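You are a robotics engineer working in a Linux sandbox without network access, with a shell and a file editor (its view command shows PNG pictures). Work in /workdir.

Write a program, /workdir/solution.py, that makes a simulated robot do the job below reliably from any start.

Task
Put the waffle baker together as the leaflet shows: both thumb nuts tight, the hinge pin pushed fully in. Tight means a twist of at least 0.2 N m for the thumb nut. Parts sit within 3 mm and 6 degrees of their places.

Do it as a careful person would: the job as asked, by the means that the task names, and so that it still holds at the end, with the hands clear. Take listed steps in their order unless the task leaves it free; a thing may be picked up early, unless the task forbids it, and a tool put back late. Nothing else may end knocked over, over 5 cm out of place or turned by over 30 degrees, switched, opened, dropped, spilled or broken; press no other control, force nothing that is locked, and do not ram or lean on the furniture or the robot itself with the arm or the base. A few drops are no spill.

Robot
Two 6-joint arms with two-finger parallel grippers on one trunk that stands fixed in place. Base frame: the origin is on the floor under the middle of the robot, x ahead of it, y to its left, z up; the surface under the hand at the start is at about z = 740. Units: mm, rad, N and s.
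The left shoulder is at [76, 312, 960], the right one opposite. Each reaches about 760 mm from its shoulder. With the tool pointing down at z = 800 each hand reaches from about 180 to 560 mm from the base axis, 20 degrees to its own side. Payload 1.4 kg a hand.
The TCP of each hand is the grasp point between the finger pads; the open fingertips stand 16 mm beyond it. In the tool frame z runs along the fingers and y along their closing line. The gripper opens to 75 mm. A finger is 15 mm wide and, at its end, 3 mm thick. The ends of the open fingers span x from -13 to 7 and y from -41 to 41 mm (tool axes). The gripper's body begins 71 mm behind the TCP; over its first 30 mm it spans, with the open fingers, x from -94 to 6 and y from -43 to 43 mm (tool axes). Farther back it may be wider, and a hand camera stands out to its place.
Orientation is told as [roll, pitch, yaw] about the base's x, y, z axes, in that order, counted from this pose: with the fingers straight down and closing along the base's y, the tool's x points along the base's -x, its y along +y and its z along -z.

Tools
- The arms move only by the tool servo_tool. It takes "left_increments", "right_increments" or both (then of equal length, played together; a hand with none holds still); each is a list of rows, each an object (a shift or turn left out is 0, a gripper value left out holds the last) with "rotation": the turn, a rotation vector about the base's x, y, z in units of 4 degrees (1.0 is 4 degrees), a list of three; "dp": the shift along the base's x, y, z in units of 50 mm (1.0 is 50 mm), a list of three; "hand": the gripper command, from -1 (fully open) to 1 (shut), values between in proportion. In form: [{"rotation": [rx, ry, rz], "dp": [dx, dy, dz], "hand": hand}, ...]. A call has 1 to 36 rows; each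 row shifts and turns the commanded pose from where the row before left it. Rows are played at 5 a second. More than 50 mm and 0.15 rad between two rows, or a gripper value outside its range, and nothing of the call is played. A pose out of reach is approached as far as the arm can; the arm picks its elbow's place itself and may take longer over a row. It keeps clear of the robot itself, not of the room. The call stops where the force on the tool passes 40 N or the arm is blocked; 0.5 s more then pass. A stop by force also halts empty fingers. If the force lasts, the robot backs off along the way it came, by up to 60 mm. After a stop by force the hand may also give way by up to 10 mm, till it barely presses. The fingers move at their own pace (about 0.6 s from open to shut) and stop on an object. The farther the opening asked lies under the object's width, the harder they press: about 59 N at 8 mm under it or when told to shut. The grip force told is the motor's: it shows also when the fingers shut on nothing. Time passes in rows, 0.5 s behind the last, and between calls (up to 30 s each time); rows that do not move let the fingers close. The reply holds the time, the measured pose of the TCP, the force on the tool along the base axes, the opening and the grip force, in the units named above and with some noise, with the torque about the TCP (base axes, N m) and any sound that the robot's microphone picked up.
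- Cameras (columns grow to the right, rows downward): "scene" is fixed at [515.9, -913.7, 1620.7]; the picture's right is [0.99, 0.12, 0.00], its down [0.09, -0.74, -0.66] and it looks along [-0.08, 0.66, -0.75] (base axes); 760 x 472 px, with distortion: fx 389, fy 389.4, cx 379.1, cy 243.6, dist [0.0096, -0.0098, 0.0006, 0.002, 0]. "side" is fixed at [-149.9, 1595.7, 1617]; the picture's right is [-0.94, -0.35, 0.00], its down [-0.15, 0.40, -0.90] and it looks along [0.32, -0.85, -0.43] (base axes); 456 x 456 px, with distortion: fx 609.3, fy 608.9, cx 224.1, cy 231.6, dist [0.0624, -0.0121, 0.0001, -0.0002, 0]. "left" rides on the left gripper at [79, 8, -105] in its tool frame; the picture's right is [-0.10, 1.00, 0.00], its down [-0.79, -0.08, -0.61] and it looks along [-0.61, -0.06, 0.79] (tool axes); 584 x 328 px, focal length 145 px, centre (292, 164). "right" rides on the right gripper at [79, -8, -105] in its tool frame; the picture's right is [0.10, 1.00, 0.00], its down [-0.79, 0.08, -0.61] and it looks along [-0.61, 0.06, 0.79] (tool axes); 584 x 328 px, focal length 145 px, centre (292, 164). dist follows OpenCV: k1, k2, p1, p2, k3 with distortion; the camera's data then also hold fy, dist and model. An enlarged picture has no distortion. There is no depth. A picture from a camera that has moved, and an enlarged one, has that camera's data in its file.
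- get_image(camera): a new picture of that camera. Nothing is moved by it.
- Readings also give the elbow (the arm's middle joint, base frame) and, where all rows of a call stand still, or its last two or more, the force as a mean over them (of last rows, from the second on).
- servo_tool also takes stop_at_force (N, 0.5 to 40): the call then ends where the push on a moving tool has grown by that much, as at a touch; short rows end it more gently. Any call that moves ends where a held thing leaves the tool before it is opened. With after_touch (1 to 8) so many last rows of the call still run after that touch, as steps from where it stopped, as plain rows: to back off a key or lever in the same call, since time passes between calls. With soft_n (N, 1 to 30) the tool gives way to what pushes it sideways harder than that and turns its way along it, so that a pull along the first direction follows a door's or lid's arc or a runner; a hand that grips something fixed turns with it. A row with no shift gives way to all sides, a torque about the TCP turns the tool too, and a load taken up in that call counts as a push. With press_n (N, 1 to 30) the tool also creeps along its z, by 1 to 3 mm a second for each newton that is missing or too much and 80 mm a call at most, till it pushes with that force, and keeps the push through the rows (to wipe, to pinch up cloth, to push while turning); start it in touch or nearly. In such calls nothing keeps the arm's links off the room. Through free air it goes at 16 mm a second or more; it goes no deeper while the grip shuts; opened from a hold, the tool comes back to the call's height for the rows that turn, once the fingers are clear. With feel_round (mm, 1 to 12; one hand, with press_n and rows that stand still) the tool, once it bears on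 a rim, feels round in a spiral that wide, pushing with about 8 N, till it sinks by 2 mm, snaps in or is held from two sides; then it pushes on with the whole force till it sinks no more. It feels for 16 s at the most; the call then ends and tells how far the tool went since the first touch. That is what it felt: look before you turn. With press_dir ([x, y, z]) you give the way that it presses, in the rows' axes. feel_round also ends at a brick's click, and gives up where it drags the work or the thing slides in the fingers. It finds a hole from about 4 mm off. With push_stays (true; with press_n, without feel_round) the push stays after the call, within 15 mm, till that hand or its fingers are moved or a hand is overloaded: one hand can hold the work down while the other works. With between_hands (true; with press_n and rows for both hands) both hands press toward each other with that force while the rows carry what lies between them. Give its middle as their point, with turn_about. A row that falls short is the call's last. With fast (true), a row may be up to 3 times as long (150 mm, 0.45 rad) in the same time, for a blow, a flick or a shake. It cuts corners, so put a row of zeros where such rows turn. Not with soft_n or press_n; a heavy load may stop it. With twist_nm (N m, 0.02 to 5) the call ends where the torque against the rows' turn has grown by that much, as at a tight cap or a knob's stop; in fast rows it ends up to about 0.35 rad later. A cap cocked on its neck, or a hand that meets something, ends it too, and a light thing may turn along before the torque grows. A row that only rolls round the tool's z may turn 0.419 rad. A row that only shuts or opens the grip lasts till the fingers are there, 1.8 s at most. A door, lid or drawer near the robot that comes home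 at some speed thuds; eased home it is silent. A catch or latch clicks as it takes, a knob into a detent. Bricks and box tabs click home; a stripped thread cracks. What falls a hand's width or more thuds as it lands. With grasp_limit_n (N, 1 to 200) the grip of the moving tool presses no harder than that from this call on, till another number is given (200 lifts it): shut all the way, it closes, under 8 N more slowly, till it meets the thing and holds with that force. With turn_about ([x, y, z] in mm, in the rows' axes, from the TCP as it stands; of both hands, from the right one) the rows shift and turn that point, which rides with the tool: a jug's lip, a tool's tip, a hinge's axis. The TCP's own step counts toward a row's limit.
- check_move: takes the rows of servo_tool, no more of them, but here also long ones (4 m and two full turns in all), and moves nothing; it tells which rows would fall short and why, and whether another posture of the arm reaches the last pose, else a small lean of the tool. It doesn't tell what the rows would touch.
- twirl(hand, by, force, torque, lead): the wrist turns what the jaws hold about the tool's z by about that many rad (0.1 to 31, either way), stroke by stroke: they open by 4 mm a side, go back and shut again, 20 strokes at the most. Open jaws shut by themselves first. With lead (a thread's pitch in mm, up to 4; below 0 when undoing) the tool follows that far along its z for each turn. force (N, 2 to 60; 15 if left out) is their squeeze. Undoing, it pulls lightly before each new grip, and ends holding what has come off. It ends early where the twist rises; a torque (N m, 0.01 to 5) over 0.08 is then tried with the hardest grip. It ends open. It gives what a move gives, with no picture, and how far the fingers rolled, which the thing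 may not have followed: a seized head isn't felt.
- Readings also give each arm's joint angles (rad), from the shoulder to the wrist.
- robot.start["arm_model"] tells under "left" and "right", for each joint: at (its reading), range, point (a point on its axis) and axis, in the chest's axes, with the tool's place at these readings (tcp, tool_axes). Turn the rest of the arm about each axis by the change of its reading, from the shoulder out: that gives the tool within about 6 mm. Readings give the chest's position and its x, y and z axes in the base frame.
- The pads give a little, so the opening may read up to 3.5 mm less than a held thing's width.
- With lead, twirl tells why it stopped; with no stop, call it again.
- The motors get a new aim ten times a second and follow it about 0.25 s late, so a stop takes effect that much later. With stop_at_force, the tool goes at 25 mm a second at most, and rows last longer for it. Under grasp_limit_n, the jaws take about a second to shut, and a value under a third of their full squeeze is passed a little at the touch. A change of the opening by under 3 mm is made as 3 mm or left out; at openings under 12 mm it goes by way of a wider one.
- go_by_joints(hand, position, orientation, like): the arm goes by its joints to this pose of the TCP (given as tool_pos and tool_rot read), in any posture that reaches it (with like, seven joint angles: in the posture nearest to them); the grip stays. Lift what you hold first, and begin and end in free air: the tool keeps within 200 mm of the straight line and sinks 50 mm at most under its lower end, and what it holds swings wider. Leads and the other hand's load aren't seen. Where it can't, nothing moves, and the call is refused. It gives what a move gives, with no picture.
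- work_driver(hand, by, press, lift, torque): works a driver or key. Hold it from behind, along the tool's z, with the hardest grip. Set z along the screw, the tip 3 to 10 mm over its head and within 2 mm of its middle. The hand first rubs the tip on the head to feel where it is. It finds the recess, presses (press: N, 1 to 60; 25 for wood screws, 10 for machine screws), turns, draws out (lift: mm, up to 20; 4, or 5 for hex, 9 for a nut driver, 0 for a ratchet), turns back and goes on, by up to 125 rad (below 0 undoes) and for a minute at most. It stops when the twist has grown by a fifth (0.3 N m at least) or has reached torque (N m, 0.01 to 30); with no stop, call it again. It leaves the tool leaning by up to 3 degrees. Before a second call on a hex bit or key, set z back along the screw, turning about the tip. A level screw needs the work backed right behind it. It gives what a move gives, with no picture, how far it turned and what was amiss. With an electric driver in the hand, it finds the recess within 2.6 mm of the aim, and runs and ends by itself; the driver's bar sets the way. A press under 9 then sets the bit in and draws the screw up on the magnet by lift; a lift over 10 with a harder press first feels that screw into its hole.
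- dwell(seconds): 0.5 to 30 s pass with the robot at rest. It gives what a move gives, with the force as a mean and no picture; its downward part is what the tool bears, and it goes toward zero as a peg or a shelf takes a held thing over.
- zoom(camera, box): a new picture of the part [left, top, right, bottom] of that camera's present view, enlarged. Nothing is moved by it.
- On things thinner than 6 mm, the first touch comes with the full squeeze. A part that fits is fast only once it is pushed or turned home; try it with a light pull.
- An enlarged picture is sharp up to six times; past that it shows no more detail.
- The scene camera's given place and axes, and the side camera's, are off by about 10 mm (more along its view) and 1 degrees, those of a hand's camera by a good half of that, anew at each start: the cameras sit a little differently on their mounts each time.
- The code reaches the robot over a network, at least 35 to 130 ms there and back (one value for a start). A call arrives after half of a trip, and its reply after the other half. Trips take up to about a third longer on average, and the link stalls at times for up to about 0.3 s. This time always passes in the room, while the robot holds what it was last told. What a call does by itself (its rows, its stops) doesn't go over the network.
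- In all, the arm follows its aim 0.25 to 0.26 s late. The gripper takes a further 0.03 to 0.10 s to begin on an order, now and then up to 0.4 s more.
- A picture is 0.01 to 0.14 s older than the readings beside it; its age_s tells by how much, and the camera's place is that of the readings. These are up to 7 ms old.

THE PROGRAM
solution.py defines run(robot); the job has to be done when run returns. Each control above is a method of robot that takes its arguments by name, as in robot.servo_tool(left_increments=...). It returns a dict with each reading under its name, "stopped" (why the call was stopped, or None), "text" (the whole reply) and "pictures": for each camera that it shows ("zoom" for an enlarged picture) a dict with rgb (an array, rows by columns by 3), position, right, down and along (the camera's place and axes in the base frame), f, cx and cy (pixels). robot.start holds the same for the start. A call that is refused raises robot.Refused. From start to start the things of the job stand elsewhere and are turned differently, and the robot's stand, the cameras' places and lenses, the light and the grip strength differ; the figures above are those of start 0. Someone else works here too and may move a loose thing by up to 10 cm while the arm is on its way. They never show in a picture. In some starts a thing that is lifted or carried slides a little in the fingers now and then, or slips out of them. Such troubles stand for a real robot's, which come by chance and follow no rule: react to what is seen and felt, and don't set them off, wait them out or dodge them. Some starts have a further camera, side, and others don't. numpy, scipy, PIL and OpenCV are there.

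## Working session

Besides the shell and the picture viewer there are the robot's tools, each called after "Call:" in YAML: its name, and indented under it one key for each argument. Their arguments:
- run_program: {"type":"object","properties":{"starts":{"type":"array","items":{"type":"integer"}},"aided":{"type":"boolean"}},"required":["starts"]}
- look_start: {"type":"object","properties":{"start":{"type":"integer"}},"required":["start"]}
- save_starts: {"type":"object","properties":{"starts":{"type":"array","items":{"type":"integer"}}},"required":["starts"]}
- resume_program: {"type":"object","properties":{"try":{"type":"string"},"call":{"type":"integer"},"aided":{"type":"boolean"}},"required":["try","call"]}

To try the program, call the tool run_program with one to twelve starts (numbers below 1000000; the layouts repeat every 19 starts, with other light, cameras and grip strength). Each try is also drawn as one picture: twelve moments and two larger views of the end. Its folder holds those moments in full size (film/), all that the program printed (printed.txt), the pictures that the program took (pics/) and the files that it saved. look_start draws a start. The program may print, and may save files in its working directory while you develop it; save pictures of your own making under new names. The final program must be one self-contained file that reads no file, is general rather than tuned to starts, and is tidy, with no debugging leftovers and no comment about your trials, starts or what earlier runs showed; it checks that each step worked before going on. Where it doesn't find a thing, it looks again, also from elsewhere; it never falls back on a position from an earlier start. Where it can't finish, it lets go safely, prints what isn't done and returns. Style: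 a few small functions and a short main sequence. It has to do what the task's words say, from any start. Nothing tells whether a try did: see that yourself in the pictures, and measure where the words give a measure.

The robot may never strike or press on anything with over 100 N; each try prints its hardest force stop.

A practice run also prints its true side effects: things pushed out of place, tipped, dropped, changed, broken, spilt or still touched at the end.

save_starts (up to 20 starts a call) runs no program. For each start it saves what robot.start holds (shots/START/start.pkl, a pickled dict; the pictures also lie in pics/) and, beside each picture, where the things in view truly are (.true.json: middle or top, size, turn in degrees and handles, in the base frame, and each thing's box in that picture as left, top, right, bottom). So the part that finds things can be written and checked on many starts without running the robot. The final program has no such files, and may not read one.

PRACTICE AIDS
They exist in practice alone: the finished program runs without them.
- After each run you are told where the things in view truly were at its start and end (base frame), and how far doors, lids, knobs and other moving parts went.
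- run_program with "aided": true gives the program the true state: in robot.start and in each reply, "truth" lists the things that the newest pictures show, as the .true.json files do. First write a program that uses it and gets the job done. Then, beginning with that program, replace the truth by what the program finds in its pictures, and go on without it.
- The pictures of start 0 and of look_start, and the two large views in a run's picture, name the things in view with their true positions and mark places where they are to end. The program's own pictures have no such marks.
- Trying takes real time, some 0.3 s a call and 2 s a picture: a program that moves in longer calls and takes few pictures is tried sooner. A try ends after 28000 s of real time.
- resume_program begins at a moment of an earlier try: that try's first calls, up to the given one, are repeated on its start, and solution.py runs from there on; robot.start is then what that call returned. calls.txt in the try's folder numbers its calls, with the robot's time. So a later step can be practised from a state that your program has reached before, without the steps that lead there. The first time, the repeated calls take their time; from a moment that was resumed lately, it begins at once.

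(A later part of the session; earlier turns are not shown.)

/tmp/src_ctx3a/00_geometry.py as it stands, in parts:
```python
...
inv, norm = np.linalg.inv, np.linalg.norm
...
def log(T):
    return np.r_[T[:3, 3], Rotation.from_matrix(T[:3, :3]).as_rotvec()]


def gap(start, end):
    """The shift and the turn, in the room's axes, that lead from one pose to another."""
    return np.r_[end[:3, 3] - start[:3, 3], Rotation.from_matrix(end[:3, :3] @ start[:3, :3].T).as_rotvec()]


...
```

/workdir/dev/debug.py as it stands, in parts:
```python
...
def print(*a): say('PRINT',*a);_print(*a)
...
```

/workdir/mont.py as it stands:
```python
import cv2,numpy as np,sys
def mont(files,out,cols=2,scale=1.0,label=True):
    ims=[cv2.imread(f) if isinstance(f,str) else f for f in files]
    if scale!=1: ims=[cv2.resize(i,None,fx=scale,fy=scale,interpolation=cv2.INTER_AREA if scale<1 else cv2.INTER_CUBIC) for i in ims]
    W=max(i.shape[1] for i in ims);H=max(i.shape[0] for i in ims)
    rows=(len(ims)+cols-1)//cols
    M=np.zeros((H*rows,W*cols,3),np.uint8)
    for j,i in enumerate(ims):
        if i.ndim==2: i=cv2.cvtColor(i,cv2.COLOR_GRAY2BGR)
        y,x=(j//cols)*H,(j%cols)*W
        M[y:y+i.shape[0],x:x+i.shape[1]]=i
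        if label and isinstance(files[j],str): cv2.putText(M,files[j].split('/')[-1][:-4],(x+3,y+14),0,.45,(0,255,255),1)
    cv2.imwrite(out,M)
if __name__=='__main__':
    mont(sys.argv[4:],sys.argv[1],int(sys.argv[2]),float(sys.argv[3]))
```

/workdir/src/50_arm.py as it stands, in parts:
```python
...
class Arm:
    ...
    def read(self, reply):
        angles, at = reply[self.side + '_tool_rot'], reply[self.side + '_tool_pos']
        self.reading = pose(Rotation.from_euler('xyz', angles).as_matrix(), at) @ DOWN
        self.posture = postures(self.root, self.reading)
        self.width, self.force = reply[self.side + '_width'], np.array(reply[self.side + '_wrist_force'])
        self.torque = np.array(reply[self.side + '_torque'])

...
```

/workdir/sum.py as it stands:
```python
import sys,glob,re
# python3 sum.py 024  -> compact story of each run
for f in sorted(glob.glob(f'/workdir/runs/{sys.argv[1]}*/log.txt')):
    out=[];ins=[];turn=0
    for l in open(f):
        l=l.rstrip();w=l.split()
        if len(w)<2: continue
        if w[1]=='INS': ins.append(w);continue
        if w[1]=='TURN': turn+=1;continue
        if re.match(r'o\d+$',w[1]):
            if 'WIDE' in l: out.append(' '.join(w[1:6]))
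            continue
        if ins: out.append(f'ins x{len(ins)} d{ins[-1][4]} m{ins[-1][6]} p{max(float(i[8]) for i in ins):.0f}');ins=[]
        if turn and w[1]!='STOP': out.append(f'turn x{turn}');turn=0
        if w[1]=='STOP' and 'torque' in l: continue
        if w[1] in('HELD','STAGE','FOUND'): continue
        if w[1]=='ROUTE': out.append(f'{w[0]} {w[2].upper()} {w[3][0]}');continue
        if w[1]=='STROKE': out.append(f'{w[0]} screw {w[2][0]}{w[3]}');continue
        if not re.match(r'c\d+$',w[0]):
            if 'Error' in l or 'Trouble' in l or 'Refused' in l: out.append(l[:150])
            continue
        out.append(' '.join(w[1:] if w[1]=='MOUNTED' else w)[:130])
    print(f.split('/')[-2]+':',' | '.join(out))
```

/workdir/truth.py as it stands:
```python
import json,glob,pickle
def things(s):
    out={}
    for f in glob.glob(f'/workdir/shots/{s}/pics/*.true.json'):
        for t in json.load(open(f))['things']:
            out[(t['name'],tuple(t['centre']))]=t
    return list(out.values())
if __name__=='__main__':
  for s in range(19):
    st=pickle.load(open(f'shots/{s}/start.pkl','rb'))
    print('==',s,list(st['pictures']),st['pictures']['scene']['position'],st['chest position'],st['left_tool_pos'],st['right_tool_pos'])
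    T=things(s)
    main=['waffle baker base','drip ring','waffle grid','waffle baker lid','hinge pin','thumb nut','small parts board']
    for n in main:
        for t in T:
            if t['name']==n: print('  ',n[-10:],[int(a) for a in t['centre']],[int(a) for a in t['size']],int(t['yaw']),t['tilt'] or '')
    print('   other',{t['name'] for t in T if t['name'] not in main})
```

```bash
cd /workdir && python3 sum.py 025; grep -A200 'ROUTE lid' runs/025_start4/log.txt | grep -v ' ring \| grid \| base ' | cut -c1-150; grep -A8 'ROUTE ring' runs/025_start0/log.txt | cut -c1-200; grep -A8 'ROUTE ring' runs/024_start0/log.txt | cut -c1-200; grep FOUND runs/025_start1/log.txt
```

```text
025_start0: o21 l board WIDE q0.73 | c48 RING l | c57 Traceback (most recent call last): |  raise Trouble(f'the {part.name} has slipped') | <run_path>.Trouble: the ring has slipped | c57 cpu 22 real 87 pics 25 clock 94.10
025_start1: o15 r lid WIDE q0.51 | o19 l board WIDE q0.51 | c57 Traceback (most recent call last): | ValueError: matmul: Input operand 0 does not have enough dimensions (has 0, gufunc core with signature (n?,k),(k,m?)->(n?,m?) requires 1) | c57 cpu 23 real 85 pics 27 clock 90.00
025_start4: o16 l board WIDE q0.78 | c42 RING l | ins x10 d0.23 m0.25 p1 | MOUNTED ring 0.19 0.52 | c91 GRID r | ins x9 d0.18 m1.10 p-3 | MOUNTED grid 0.09 0.97 | c136 LID r | ins x11 d0.38 m0.82 p-9 | MOUNTED lid -0.22 1.18 | c189 PIN l | o108 l pin* WIDE q0.46 | c209 PIN r | o130 r pin* WIDE q0.41 | o140 r pin* WIDE q0.43 | o144 r pin* WIDE q0.51 | ins x15 d-0.84 m2.95 p2 | MOUNTED pin -0.22 0.83 | c274 cpu 64 real 356 pics 147 clock 322.30
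c136 ROUTE lid right [0.8 0 60.8 0 -40 0]
c139 o75 r lid q0.42 n138 inn [0 -1.3 -1.2 -0.1 0.2 -0.3] at [-147.2 -219.4 -0.3 0 -0.1 0.3] err [3 -7.2 0.4] tilt 0
c142 o76 r lid q0.44 n150 inn [0.1 -0.1 -0.9 0.1 0.2 0] at [-147 -219.5 -0.3 0.1 -0.1 0.3] err [3.2 -7.3 0.4] tilt 0
c148 o77 r lid* q0.40 n98 inn [1 0.4 -0.2 0.2 -0.7 0] at [-159.6 -223.5 16.6 -0.5 2 0.5] err [4.6 -5.5 0.7] tilt 2
c148 HELD 19.80 [-0.7 0.1 -0.2 0 1 -0.1]
c150 o78 r lid* q0.43 n99 inn [0 0 -0.1 0 0.1 0] at [-2.4 2.1 98.2 0.3 0.5 0.4] err [8.9 -7.8 5.6] tilt 1
c154 o81 r lid* q0.40 n87 inn [0 0 0 -0.1 0 0.2] at [-3.4 0.6 93.3 -0.2 0.9 0.5] err [8 -8.9 0.7] tilt 1
c155 o82 l lid* q0.31 n118 inn [0 -0.3 0.1 -0.1 -0.2 0] at [-3.6 0.5 93.4 -0.3 0.8 0.5] err [7.9 -9 0.8] tilt 1
c155 INS 0 d 30.14 miss 4.30 pressed -9.44 [0.3 0.5 -3.2]
c157 o83 r lid* q0.42 n86 inn [0.1 0.1 -0.1 0 0.1 0.2] at [-2.5 0.7 87.1 0 0.7 0.5] err [7.8 -9 0.5] tilt 1
c158 o84 l lid* q0.32 n121 inn [-0.3 0 -0.4 -0.1 -0.1 0] at [-2.5 0.6 86.8 -0.1 0.7 0.5] err [7.9 -9 0.3] tilt 1
c158 INS 1 d 23.62 miss 3.23 pressed -11.98 [10.6 7.7 -5]
c160 o85 r lid* q0.41 n88 inn [0 0.1 0 0.1 0.1 0.1] at [0.4 0.6 90 -0.1 0 0.1] err [8.4 -9.2 0.6] tilt 0
c161 o86 l lid* q0.29 n120 inn [0 -0.2 0.1 0 0 -0.1] at [0.3 0.5 90.1 -0.1 0 0.1] err [8.4 -9.3 0.7] tilt 0
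c161 INS 2 d 27.07 miss 0.80 pressed -11.68 [-4 -2.4 -7.1]
c163 o87 r lid* q0.41 n88 inn [0 0.1 -0.2 0 0.1 0] at [-1 -0.3 85.5 -0.3 0.4 0.2] err [8.2 -9.1 0] tilt 0
c164 o88 l lid* q0.34 n122 inn [-0.1 0 0.2 0 -0.3 0] at [-1 -0.4 85.7 -0.3 0.2 0.1] err [8.1 -9 0.2] tilt 0
c164 INS 3 d 22.63 miss 1.27 pressed -12.38 [4.5 3 -4.6]
c166 o89 r lid* q0.41 n88 inn [0.1 0 -0.1 0 0.1 0] at [0.4 0.4 87 0 0 0] err [8.4 -8.6 -0.4] tilt 0
c167 o90 l lid* q0.33 n121 inn [-0.2 0 0.2 0 -0.2 0] at [0.3 0.3 87.2 0 -0.1 0] err [8.3 -8.6 -0.2] tilt 0
c167 INS 4 d 24.18 miss 0.51 pressed -12.97 [-1.6 -0.7 -7]
c169 o91 r lid* q0.42 n87 inn [0.1 0 -0.1 0 0 0] at [-0.4 -0.1 84.8 -0.1 0 0] err [7.7 -8.9 0.4] tilt 0
c170 o92 l lid* q0.34 n122 inn [-0.1 -0.1 0.1 0 -0.1 -0.1] at [-0.4 -0.1 84.9 -0.1 0 -0.1] err [7.6 -9 0.5] tilt 0
c170 INS 5 d 21.87 miss 0.52 pressed -12.67 [5.1 4.4 -4.3]
c172 o93 r lid* q0.43 n86 inn [0.1 0.1 -0.1 0 0.1 0.1] at [0 0.2 83.5 0 -0.1 0] err [7.9 -8.7 1.1] tilt 0
c173 o94 l lid* q0.32 n124 inn [-0.6 0.1 -0.8 0 -0.1 0] at [0 0 82.9 -0.1 -0.1 0] err [8 -8.8 0.6] tilt 0
c173 INS 6 d 19.97 miss 0.08 pressed -11.94 [9.1 8.2 -5.6]
c175 o95 r lid* q0.40 n88 inn [0.1 0.2 0 0.1 0.2 0] at [0.1 0.5 80.3 0.4 0.2 0] err [8.3 -8.6 0.9] tilt 0
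c176 o96 l lid* q0.35 n124 inn [-0.6 0 -0.2 -0.1 -0.2 0] at [0 0.4 80.2 0.4 0.1 0] err [8.2 -8.7 0.7] tilt 0
c176 INS 7 d 17.13 miss 0.43 pressed -11.86 [10.4 8.3 -5]
c178 o97 r lid* q0.43 n86 inn [0.1 0.1 0.2 0 0 0] at [0.8 0.9 76.5 0.4 0 0.1] err [7.9 -9.3 0.1] tilt 0
c179 o98 l lid* q0.37 n124 inn [-0.2 0.1 0.5 0 -0.1 0] at [0.7 0.9 76.9 0.4 -0.1 0.1] err [7.7 -9.2 0.5] tilt 0
c179 INS 8 d 13.90 miss 1.25 pressed -9.60 [0 1 -3.8]
c181 o99 r lid* q0.39 n86 inn [0 0.1 -0.1 0 0.1 0.1] at [0.5 -0.1 69.5 0.2 0 0] err [8.4 -9.1 0.1] tilt 0
c182 o100 l lid* q0.37 n128 inn [0.2 -0.3 0 0 0 0] at [0.4 -0.2 69.5 0.2 0 0] err [8.4 -9.2 0.1] tilt 0
c182 INS 9 d 6.54 miss 0.46 pressed -9.86 [2.2 1.6 -4.8]
c184 o101 r lid* q0.43 n86 inn [0.1 0 0 0 0 0] at [0.7 -0.1 63.3 0.2 0 0] err [7.7 -9.2 -0.1] tilt 0
c185 o102 l lid* q0.38 n129 inn [0 0 0.1 0 -0.1 0] at [0.7 -0.1 63.3 0.2 -0.1 0] err [7.7 -9.2 0] tilt 0
c185 INS 10 d 0.38 miss 0.82 pressed -8.95 [0.8 1.4 -2.6]
c188 o103 r lid q0.47 n145 inn [-0.9 -0.3 -0.6 0 0 -0.5] at [0.1 -0.3 63.5 0.2 0 -0.4] err [8.1 -9.5 1.1] tilt 0
c189 o104 l lid q0.35 n132 inn [0.6 -0.3 -1 0 0.2 0.1] at [0.5 -0.4 62.8 0.2 0.1 -0.4] err [8.5 -9.5 0.4] tilt 0
c189 MOUNTED lid -0.22 1.18
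c189 ROUTE pin left [1.7 -2.1 11.8 -10.2 -9.8 -178.2]
c192 o105 l pin q0.55 n82 inn [-0.2 0 -1.2 0 -0.4 -0.6] at [-133.2 504.7 10.7 0 3.9 -83.6] err [16.6 -5.5 2.4] tilt 5
c196 o106 l pin q0.55 n78 inn [0.1 0 1.2 0.1 0 -0.2] at [-133.4 504.6 11.1 0 3.9 -83.6] err [16.5 -5.6 2.8] tilt 5
c202 o107 l pin* q0.47 n52 inn [0.8 0 -0.2 -0.1 -1.6 -0.9] at [-133 503 33 0 2.2 -84.6] err [16.4 -6.3 4.6] tilt 6
c202 HELD 15.60 [-1 0 1.1 0 1.6 0.9]
c202 STAGE [320 130 749.5 0 5 90]
c204 o108 l pin* WIDE q0.46 n53 inn [-3.4 1.2 -3.5 0.9 7.7 3.1] at [-243.8 118.6 32.3 1.1 12.5 95.7] err [7.4 -8.8 -5.1] tilt 8
c209 o109 l pin q0.47 n82 inn [3 -0.9 3 -0.2 -1.7 -0.8] at [-243.3 122.7 7.1 0.2 3.7 91.5] err [8 -6.2 -1.2] tilt 5
c209 ROUTE pin right [-9.1 0 10.3 0 -40 0]
c212 o110 r pin q0.37 n73 inn [1.2 -1.1 7.4 -0.1 0.8 -1.5] at [-243.5 122.9 9.4 0.3 4.8 90.7] err [8.1 -6.1 0.5] tilt 5
c214 o111 r pin q0.45 n70 inn [-1.3 0.5 1.9 0.1 0.3 -0.5] at [-243.7 122.6 9.9 0.3 4.9 90.6] err [8 -6.4 0.9] tilt 5
c219 o112 r pin* q0.49 n26 inn [0.2 -0.2 -0.2 0 0.3 1.8] at [-243.4 122.3 33 0.6 5.4 92.4] err [7.4 -6.6 0.8] tilt 5
c219 HELD 15.40 [0.6 0 1.2 -0.3 -0.5 -2.2]
c221 o113 r pin* q0.41 n26 inn [0.2 0 -0.1 0 -0.1 -0.1] at [97.6 -108.5 82.5 -39.7 -0.2 89.7] err [3.6 -13.6 -2.5] tilt 38
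c223 o114 r lid q0.41 n23 inn [-0.1 -0.1 0.4 0.1 -0.1 0] at [0.4 -0.3 63 0.2 0.1 -0.3] err [7.9 -9.4 0.4] tilt 0
c224 o115 l lid q0.31 n156 inn [-0.2 -0.1 0.7 -0.1 0 0.2] at [0.5 -0.6 63 0.2 0.1 -0.2] err [8.1 -9.7 0.5] tilt 0
c225 o116 r lid q0.34 n26 inn [-0.3 0 0.3 0.1 0 0.2] at [0.4 -0.6 63.1 0.2 0.1 -0.1] err [8 -9.6 0.6] tilt 0
c225 o116 r pin* q0.42 n26 inn [0.2 0 -0.1 0.1 0 0] at [99.6 -109.7 86 -39.7 -0.3 89.5] err [5.1 -14.9 1] tilt 38
c226 o117 l lid q0.37 n74 inn [0.4 0 -0.7 -0.1 -0.1 -0.2] at [0.3 -0.5 63.1 0.2 0.1 -0.1] err [7.9 -9.5 0.6] tilt 0
c226 o117 l pin* q0.25 n82 inn [4 0.6 -1.2 0.1 -0.2 -0.5] at [99.6 -109.7 86 -39.7 -0.3 89.5] err [5 -14.8 1.1] tilt 38
c226 INS 0 d 71.84 miss 8.64 pressed 1.74 [2 1.5 0.6]
c228 o118 r lid q0.25 n15 inn [0 -0.2 0.2 0 0 0] at [0.5 -0.6 63.1 0.2 0.1 -0.1] err [8 -9.5 0.6] tilt 0
c228 o118 r pin* q0.40 n27 inn [0 0 0 0 0 0] at [98.6 -104.1 80.4 -39.9 -0.2 89.9] err [5 -14.1 0.4] tilt 39
c229 o119 l lid q0.39 n85 inn [0.2 0.1 -0.4 -0.1 -0.1 -0.2] at [0.4 -0.5 63.1 0.2 0.1 -0.2] err [7.9 -9.4 0.6] tilt 0
c229 o119 l pin* q0.22 n79 inn [2.7 0.2 -2.4 0.1 -0.3 -0.6] at [98.6 -104.1 80.4 -39.9 -0.2 89.9] err [5 -14 0.4] tilt 39
c229 INS 1 d 66.24 miss 2.82 pressed 0.99 [-1.9 -1.5 1]
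c231 o120 r lid q0.28 n13 inn [0 -0.1 0.3 -0.2 0 0] at [0.5 -0.5 63.2 0.2 0.1 -0.2] err [7.9 -9.3 0.7] tilt 0
c231 o120 r pin* q0.40 n27 inn [0 0 0 0 0 -0.2] at [97.7 -99.6 78.2 -40 0.1 89.8] err [5.3 -14.4 1] tilt 39
c232 o121 l lid q0.40 n90 inn [0 0.1 -0.1 -0.2 -0.1 -0.1] at [0.4 -0.5 63.2 0.1 0 -0.2] err [7.9 -9.2 0.7] tilt 0
c232 o121 l pin* q0.24 n73 inn [3.6 0.9 -1.8 0.1 -0.3 -0.5] at [97.7 -99.6 78.2 -40 0.1 89.8] err [5.3 -14.2 1] tilt 39
c232 INS 2 d 61.68 miss 0.79 pressed 1.14 [2.7 -0.4 -1.1]
c234 o122 r lid q0.30 n13 inn [0 -0.7 0.1 0.3 0 0] at [0.5 -0.5 63.2 0.2 0 -0.2] err [7.9 -9.1 0.7] tilt 0
c234 o122 r pin* q0.38 n27 inn [0 0 0 0 0 0] at [96.9 -97.3 78 -39.9 0.2 89.8] err [5.6 -14.8 0.8] tilt 39
c235 o123 l lid q0.37 n92 inn [-0.1 0.1 -0.1 -0.1 0 -0.1] at [0.4 -0.5 63.2 0.2 0 -0.3] err [7.8 -9.1 0.7] tilt 0
c235 o123 l pin* q0.29 n72 inn [7.4 1.2 4.2 0.1 -0.6 -1.1] at [97.4 -93.7 77 -39.8 -0.2 89.8] err [6.2 -11.5 -0.1] tilt 39
c235 INS 3 d 55.75 miss 1.34 pressed 1.54 [-0.4 -1.9 0.2]
c237 o124 r lid q0.26 n15 inn [0.3 -1 0.4 0.4 -0.1 0] at [0.5 -0.5 63.1 0.1 0.1 -0.3] err [7.8 -9.3 0.6] tilt 0
c237 o124 r pin* q0.37 n28 inn [-1.9 -0.2 0.6 0 0.1 -0.6] at [96.2 -96 76 -39.9 -0.4 89.8] err [6.8 -13.8 1.1] tilt 39
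c238 o125 l lid q0.39 n92 inn [-0.1 0.2 0 -0.1 0 -0.1] at [0.5 -0.5 63.1 0.1 0.1 -0.3] err [7.8 -9.3 0.6] tilt 0
c238 o125 l pin* q0.26 n69 inn [7.3 1.7 6.5 0 -0.2 -0.1] at [96.2 -96 76 -39.9 -0.4 89.8] err [6.8 -13.7 1.1] tilt 39
c238 INS 4 d 58.09 miss 2.49 pressed 1.21 [6.6 2.3 -3.2]
c240 o126 r lid q0.23 n15 inn [0 -0.2 0.4 0.2 0 -0.1] at [0.5 -0.5 63.1 0.1 0.1 -0.3] err [7.8 -9.3 0.6] tilt 0
c48 ROUTE ring left [-76.2 -38.9 21.9 0 -20 -60]
c50 o24 l ring q0.55 n308 inn [2.8 -1.6 1.7 0.5 0 -0.3] at [-2.1 271.6 -0.1 -0.1 0 5.1] err [-1.4 4.1 0] tilt 0
c53 o25 l ring q0.57 n301 inn [0.3 -0.9 0 0.1 0.1 -0.1] at [-2.1 271.5 -0.1 -0.1 0 5.1] err [-1.4 4 0] tilt 0
c57 Traceback (most recent call last):
 File "solution.py", line 1277, in run
 try: main(Spy(robot))
 ~~~~^^^^^^^^^^^^
 File "solution.py", line 1289, in main
 mount(b,b.ring,RING_SEAT);mount(b,b.grid,GRID_SEAT)
c42 ROUTE ring left [-76.2 -38.9 21.9 0 -20 -60]
c44 o21 l ring q0.55 n307 inn [4 -3.5 0.8 0.3 -0.1 -0.5] at [-2 272.7 0.3 0.1 0.1 4.9] err [-1.3 4.9 0] tilt 0
c46 o22 l ring q0.54 n300 inn [0.3 -2.7 -0.2 0 0.1 -0.3] at [-2 272.5 0.3 0 0.1 4.9] err [-1.4 4.8 -0.1] tilt 0
c51 o23 l ring* q0.52 n283 inn [-0.1 -1.8 1.3 0.8 -0.9 -0.1] at [-4.5 270.7 23.1 0.9 -0.1 4.8] err [-0.1 4.1 0.8] tilt 1
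c51 HELD 2.50 [0.4 0.3 -0.4 -0.7 0.5 -0.3]
c53 o24 l ring* q0.49 n283 inn [-0.1 0 0.2 0 0 0] at [-4.3 0.8 63.1 -0.3 0.6 -29.8] err [4.1 3.4 3.1] tilt 1
c55 o25 l base q0.43 n138 inn [1.3 -0.3 3.2 -0.4 -0.2 0.4] at [530.1 -27.7 740 -0.1 0.1 -4.8] err [2.2 2.6 0.5] tilt 0
c56 o26 r base q0.37 n224 inn [2.2 6 1.2 0.3 0.4 -0.2] at [529.8 -27.4 740 -0.1 0.1 -5] err [1.9 3 0.5] tilt 0
c57 o27 l base q0.42 n128 inn [0 0 0.1 0 0 0] at [529.7 -27.3 740 -0.1 0.1 -5] err [1.9 3.1 0.5] tilt 0
c57 FOUND ['board', 'ring', 'grid', 'lid', 'pin', 'nut', 'nut']
```

```bash
cd /workdir && sed -n '/^c240 o126 r pin/,$p' runs/025_start4/log.txt | grep -v ' ring \| grid \| lid \| base ' | cut -c1-130; sed -n 50,58p runs/025_start0/calls.txt; python3 mont.py v/m.png 3 0.8 runs/025_start1/o005.jpg runs/025_start0/o025.jpg runs/025_start4/o107.jpg runs/025_start4/o108.jpg runs/025_start4/o120.jpg runs/025_start4/o121.jpg runs/025_start4/o145.jpg runs/025_start4/o146.jpg runs/025_start4/o147.jpg
```

```text
c240 o126 r pin* q0.42 n29 inn [-1.7 0 0.5 0 0 0.4] at [96.6 -98.4 77.7 -39.9 -0.2 89.9] err [6.1 -13.1 -0.3] tilt 39
c241 o127 l pin* q0.29 n65 inn [0.1 -0.4 -4.4 -0.2 -0.2 0.2] at [97 -96.2 77 -40.1 -0.2 90.1] err [6.4 -11 -1] tilt 39
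c241 INS 5 d 58.29 miss 1.28 pressed 1.02 [-4.6 -0.3 0.5]
c243 o128 r pin* q0.39 n28 inn [-2.4 -0.1 0.7 0 -0.1 0.2] at [97.7 -96.8 78.8 -40.3 -0.2 90.2] err [6.1 -10.6 -0.2] tilt 39
c244 o129 l pin* q0.33 n68 inn [-1.3 -0.4 -3.5 0 -0.4 0.3] at [97.9 -96.2 78.6 -40.3 -0.2 90.4] err [6.2 -9.9 -0.4] tilt 39
c244 INS 6 d 58.25 miss 0.70 pressed 0.63 [2.6 1.6 -0.5]
c246 o130 r pin* WIDE q0.41 n33 inn [1.6 0.1 -0.6 0.2 -3.5 -0.8] at [98.5 -94.7 78.8 -39.7 -2.9 91.7] err [5.2 -8.5 1.1] tilt 39
c247 o131 l pin* q0.33 n74 inn [-0.9 0.2 1.7 -0.6 0 0] at [98.2 -96.4 79.2 -40.2 -2.8 91.6] err [4.9 -10.1 1.5] tilt 39
c247 INS 7 d 58.51 miss 4.34 pressed 0.95 [5.7 -0.1 -2.2]
c249 o132 r pin* q0.39 n33 inn [1.1 0 -0.4 0.2 0 -0.1] at [97.3 -100.6 76.9 -39.9 -0.8 90.2] err [5.5 -10.2 1.2] tilt 39
c250 o133 l pin* q0.29 n75 inn [1.6 0.4 2.3 0.2 -0.1 0] at [97.2 -100.5 76.9 -39.7 -0.9 90.2] err [5.4 -10.1 1.2] tilt 39
c250 INS 8 d 62.63 miss 1.44 pressed 1.08 [2.9 1 -2]
c252 o134 r pin* q0.38 n33 inn [0.8 0 -0.3 0.1 0 -0.1] at [97.9 -97.2 78.8 -40 -0.2 90.2] err [5.3 -9.8 0.8] tilt 39
c253 o135 l pin* q0.27 n74 inn [0.8 0.4 1.2 -0.7 0 0.2] at [97.9 -97.2 78.8 -40 -0.2 90.2] err [5.3 -9.8 0.8] tilt 39
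c253 INS 9 d 59.28 miss 0.95 pressed 0.81 [4.1 1.2 -2.4]
c255 o136 r pin* q0.38 n33 inn [0.6 0 -0.2 0.1 0 -0.2] at [96.9 -94.8 78.9 -40 -0.2 90.2] err [5.3 -10.3 0.9] tilt 39
c256 o137 l pin* q0.33 n67 inn [-1.9 -0.8 -3.1 -2.1 0.1 0.6] at [97 -94.6 78.9 -42.1 -0.1 90.3] err [5.3 -10.1 0.9] tilt 39
c256 INS 10 d 56.72 miss 0.93 pressed 1.10 [0.1 -0.5 -0.6]
c258 o138 r pin* q0.38 n33 inn [0.4 0.1 -0.1 0.1 0 0] at [97.2 -91.9 80 -40.7 0.2 90] err [5.8 -9.4 0.8] tilt 38
c259 o139 l pin* q0.32 n72 inn [1.7 0.8 3.1 0.2 0.3 -0.1] at [97 -92 79.9 -40.5 0.3 89.9] err [5.7 -9.4 0.7] tilt 38
c259 INS 11 d 54.11 miss 1.62 pressed 0.58 [4.4 0.8 -1.4]
c261 o140 r pin* WIDE q0.43 n27 inn [0.6 -0.1 0.1 0.4 -2.4 -0.1] at [97.5 -73.5 78.2 -39.8 -1.9 91.4] err [6.2 -9 1.1] tilt 38
c262 o141 l pin* q0.40 n62 inn [2.2 0.7 4.9 1 0.4 -0.3] at [97.3 -74.3 78.4 -38.8 -1.9 91.2] err [6 -9.7 1.2] tilt 38
c262 INS 12 d 36.39 miss 2.60 pressed 1.48 [-2.7 -2.4 1.4]
c264 o142 r pin* q0.51 n19 inn [0.7 0 -0.3 0 -0.2 0] at [96.9 -55.4 78.8 -39.6 -0.8 90.4] err [5.7 -9.8 1.1] tilt 39
c265 o143 l pin* q0.34 n45 inn [1.8 0.2 1.8 0.2 -0.5 -0.5] at [97 -54.8 78.7 -39.4 -1 90.5] err [5.8 -9.2 1.1] tilt 39
c265 INS 13 d 16.91 miss 1.70 pressed 0.96 [3.9 1.1 -0.8]
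c267 o144 r pin* WIDE q0.51 n15 inn [0.4 0 0.3 0 -3.2 -0.4] at [97 -37 77.2 -39.4 -2.8 91.5] err [6.9 -9.4 0.6] tilt 39
c268 o145 l pin* q0.00 n19 inn [0 0 0 0 0 0] at [97 -37 77.2 -39.4 -2.8 91.5] err [6.9 -9.4 0.6] tilt 39
c268 INS 14 d -0.84 miss 2.95 pressed 1.95 [-4 -2.1 1]
c271 o146 r pin q0.43 n52 inn [-4.2 -0.6 4.5 0.1 3.1 0.7] at [96.6 -38.3 78.3 -39.3 -0.4 90.2] err [7 -10.7 1.5] tilt 45
c272 o147 l pin q0.48 n20 inn [0.1 0.2 -1.3 0 -0.3 -0.1] at [96.7 -37.7 77.8 -39.4 -0.6 90.2] err [7.1 -10.1 1] tilt 45
c272 MOUNTED pin -0.22 0.83
c274 cpu 64 real 356 pics 147 clock 322.30
50 87.5 s zoom
51 88.6 s servo_tool
52 89.4 s servo_tool
53 89.5 s zoom
54 90.4 s servo_tool
55 91.8 s servo_tool
56 92.9 s servo_tool
57 94.1 s servo_tool
```

View /workdir/v/m.png

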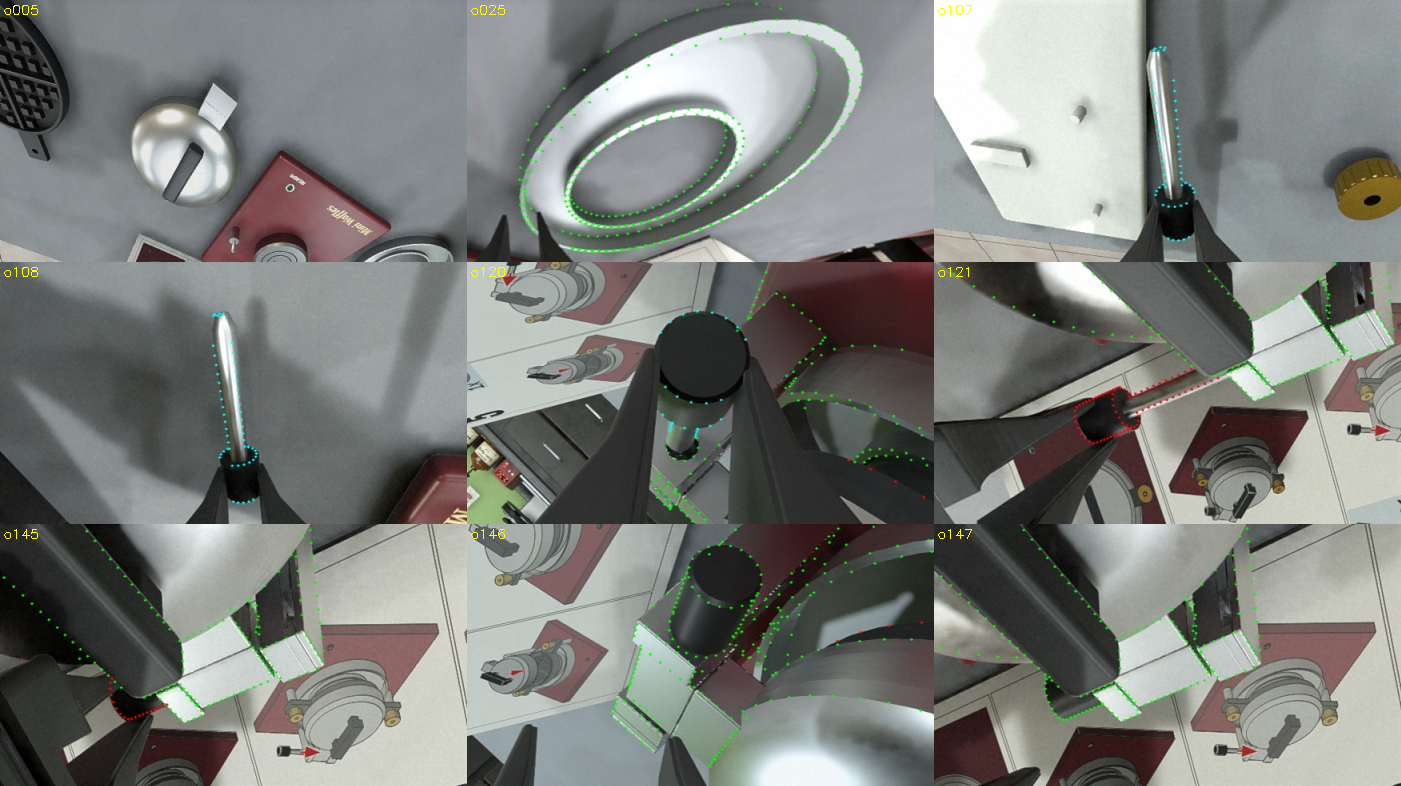

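```bash
cd /workdir && cat > dev/nis.py <<'E'
exec(open('/workdir/dev/load.py').read())
import collections
R=collections.defaultdict(list)
for f in sum([glob.glob(f'/workdir/runs/{a}*/obs.pkl') for a in sys.argv[1:]],[]):
    O=pickle.load(open(f,'rb'));last={};no=-1
    for o in O:
        if o['name']=='fingers':continue
        first=o['no']!=no;no=o['no']
        mv=norm(gap(last[o['side']],o['cam'])[:3]) if o['side'] in last else 999
        last[o['side']]=o['cam']
        if o['q']<.3: continue
        t=log(inv(o['g'])@o['T']);n=t@inv(o['sp'])@t
        R[(o['name'],o['held'],'far' if first and mv>80 else 'near' if first else 'second')].append((n,o['q']))
for k in sorted(R):
    v=np.array(R[k]);print(k,len(v),'NIS',np.percentile(v[:,0],[50,90,100]).round(1),'q',np.percentile(v[:,1],[5,50,95]).round(2))
E
python3 dev/nis.py 024 025
```

```text
('base', False, 'far') 26 NIS [1.8 5.5 6.9] q [0.38 0.53 0.6 ]
('base', False, 'near') 117 NIS [0.5 1.9 6.5] q [0.32 0.44 0.52]
('base', False, 'second') 98 NIS [0.6 1.8 5.5] q [0.32 0.38 0.52]
('board', False, 'far') 15 NIS [3.7 5.5 8.2] q [0.43 0.74 0.78]
('board', False, 'near') 1 NIS [1. 1. 1.] q [0.74 0.74 0.74]
('board', False, 'second') 10 NIS [ 3.4 15.2 17.8] q [0.34 0.71 0.76]
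('grid', False, 'far') 13 NIS [1.3 4.6 6.7] q [0.52 0.58 0.62]
('grid', False, 'near') 3 NIS [1.3 1.7 1.8] q [0.53 0.58 0.59]
('grid', False, 'second') 9 NIS [0.4 1.2 2.6] q [0.57 0.6  0.64]
('grid', True, 'far') 8 NIS [0.5 1.2 1.9] q [0.44 0.51 0.55]
('grid', True, 'near') 101 NIS [0.4 1.6 4.3] q [0.38 0.5  0.53]
('grid', True, 'second') 50 NIS [0.3 1.5 9.7] q [0.42 0.5  0.55]
('lid', False, 'far') 20 NIS [ 2.9 10.9 16.7] q [0.37 0.5  0.57]
('lid', False, 'near') 5 NIS [0.9 3.9 5.7] q [0.44 0.47 0.52]
('lid', False, 'second') 7 NIS [0.6 3.7 7.8] q [0.45 0.48 0.56]
('lid', True, 'far') 1 NIS [0.1 0.1 0.1] q [0.43 0.43 0.43]
('lid', True, 'near') 14 NIS [0.3 0.7 1.3] q [0.37 0.39 0.42]
('lid', True, 'second') 38 NIS [0.4 1.7 5.1] q [0.31 0.38 0.44]
('nut', False, 'far') 11 NIS [0.6 6.7 7.7] q [0.42 0.61 0.64]
('nut', False, 'near') 4 NIS [0.5 6.1 8.5] q [0.47 0.51 0.55]
('nut', False, 'second') 20 NIS [ 0.6  2.3 12.4] q [0.54 0.58 0.68]
('nut', True, 'far') 3 NIS [0.1 0.2 0.3] q [0.42 0.52 0.58]
('nut', True, 'near') 3 NIS [0.4 1.2 1.4] q [0.45 0.56 0.63]
('nut', True, 'second') 79 NIS [0.5 1.8 4.1] q [0.38 0.52 0.59]
('pin', False, 'far') 5 NIS [ 0.5  6.4 10.2] q [0.38 0.43 0.53]
('pin', False, 'near') 5 NIS [0.9 3.1 3.6] q [0.45 0.52 0.55]
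('pin', False, 'second') 12 NIS [1.5 2.5 5.1] q [0.35 0.42 0.49]
('pin', True, 'far') 2 NIS [0.8 1.4 1.5] q [0.41 0.44 0.46]
('pin', True, 'near') 2 NIS [0.4 0.5 0.5] q [0.47 0.48 0.49]
('pin', True, 'second') 23 NIS [0.4 2.2 3.9] q [0.33 0.39 0.51]
('ring', False, 'far') 30 NIS [ 1.   2.4 13.4] q [0.48 0.55 0.6 ]
('ring', False, 'near') 9 NIS [1.3 4.9 8. ] q [0.54 0.56 0.59]
('ring', False, 'second') 3 NIS [0.4 2.9 3.5] q [0.54 0.55 0.57]
('ring', True, 'far') 5 NIS [0.6 1.2 1.6] q [0.46 0.48 0.49]
('ring', True, 'near') 16 NIS [0.7 1.1 5.9] q [0.44 0.49 0.52]
('ring', True, 'second') 161 NIS [0.3 0.9 5.4] q [0.37 0.46 0.5 ]
```

```bash
cd /workdir && python3 - <<'E'
import cv2,numpy as np,glob
R='runs/025_start4/'
Z=sorted(glob.glob(R+'pics/*_zoom.png'));print(len(Z))
ims=[]
for n in (106,108,109,110,111,112):
    a=cv2.imread(R+f'o{n:03d}.jpg');ims.append(a)
cv2.imwrite('v/m.png',cv2.resize(np.vstack([np.hstack(ims[i:i+2]) for i in (0,2,4)]),None,fx=1.2,fy=1.2))
E
```

```text
147
```

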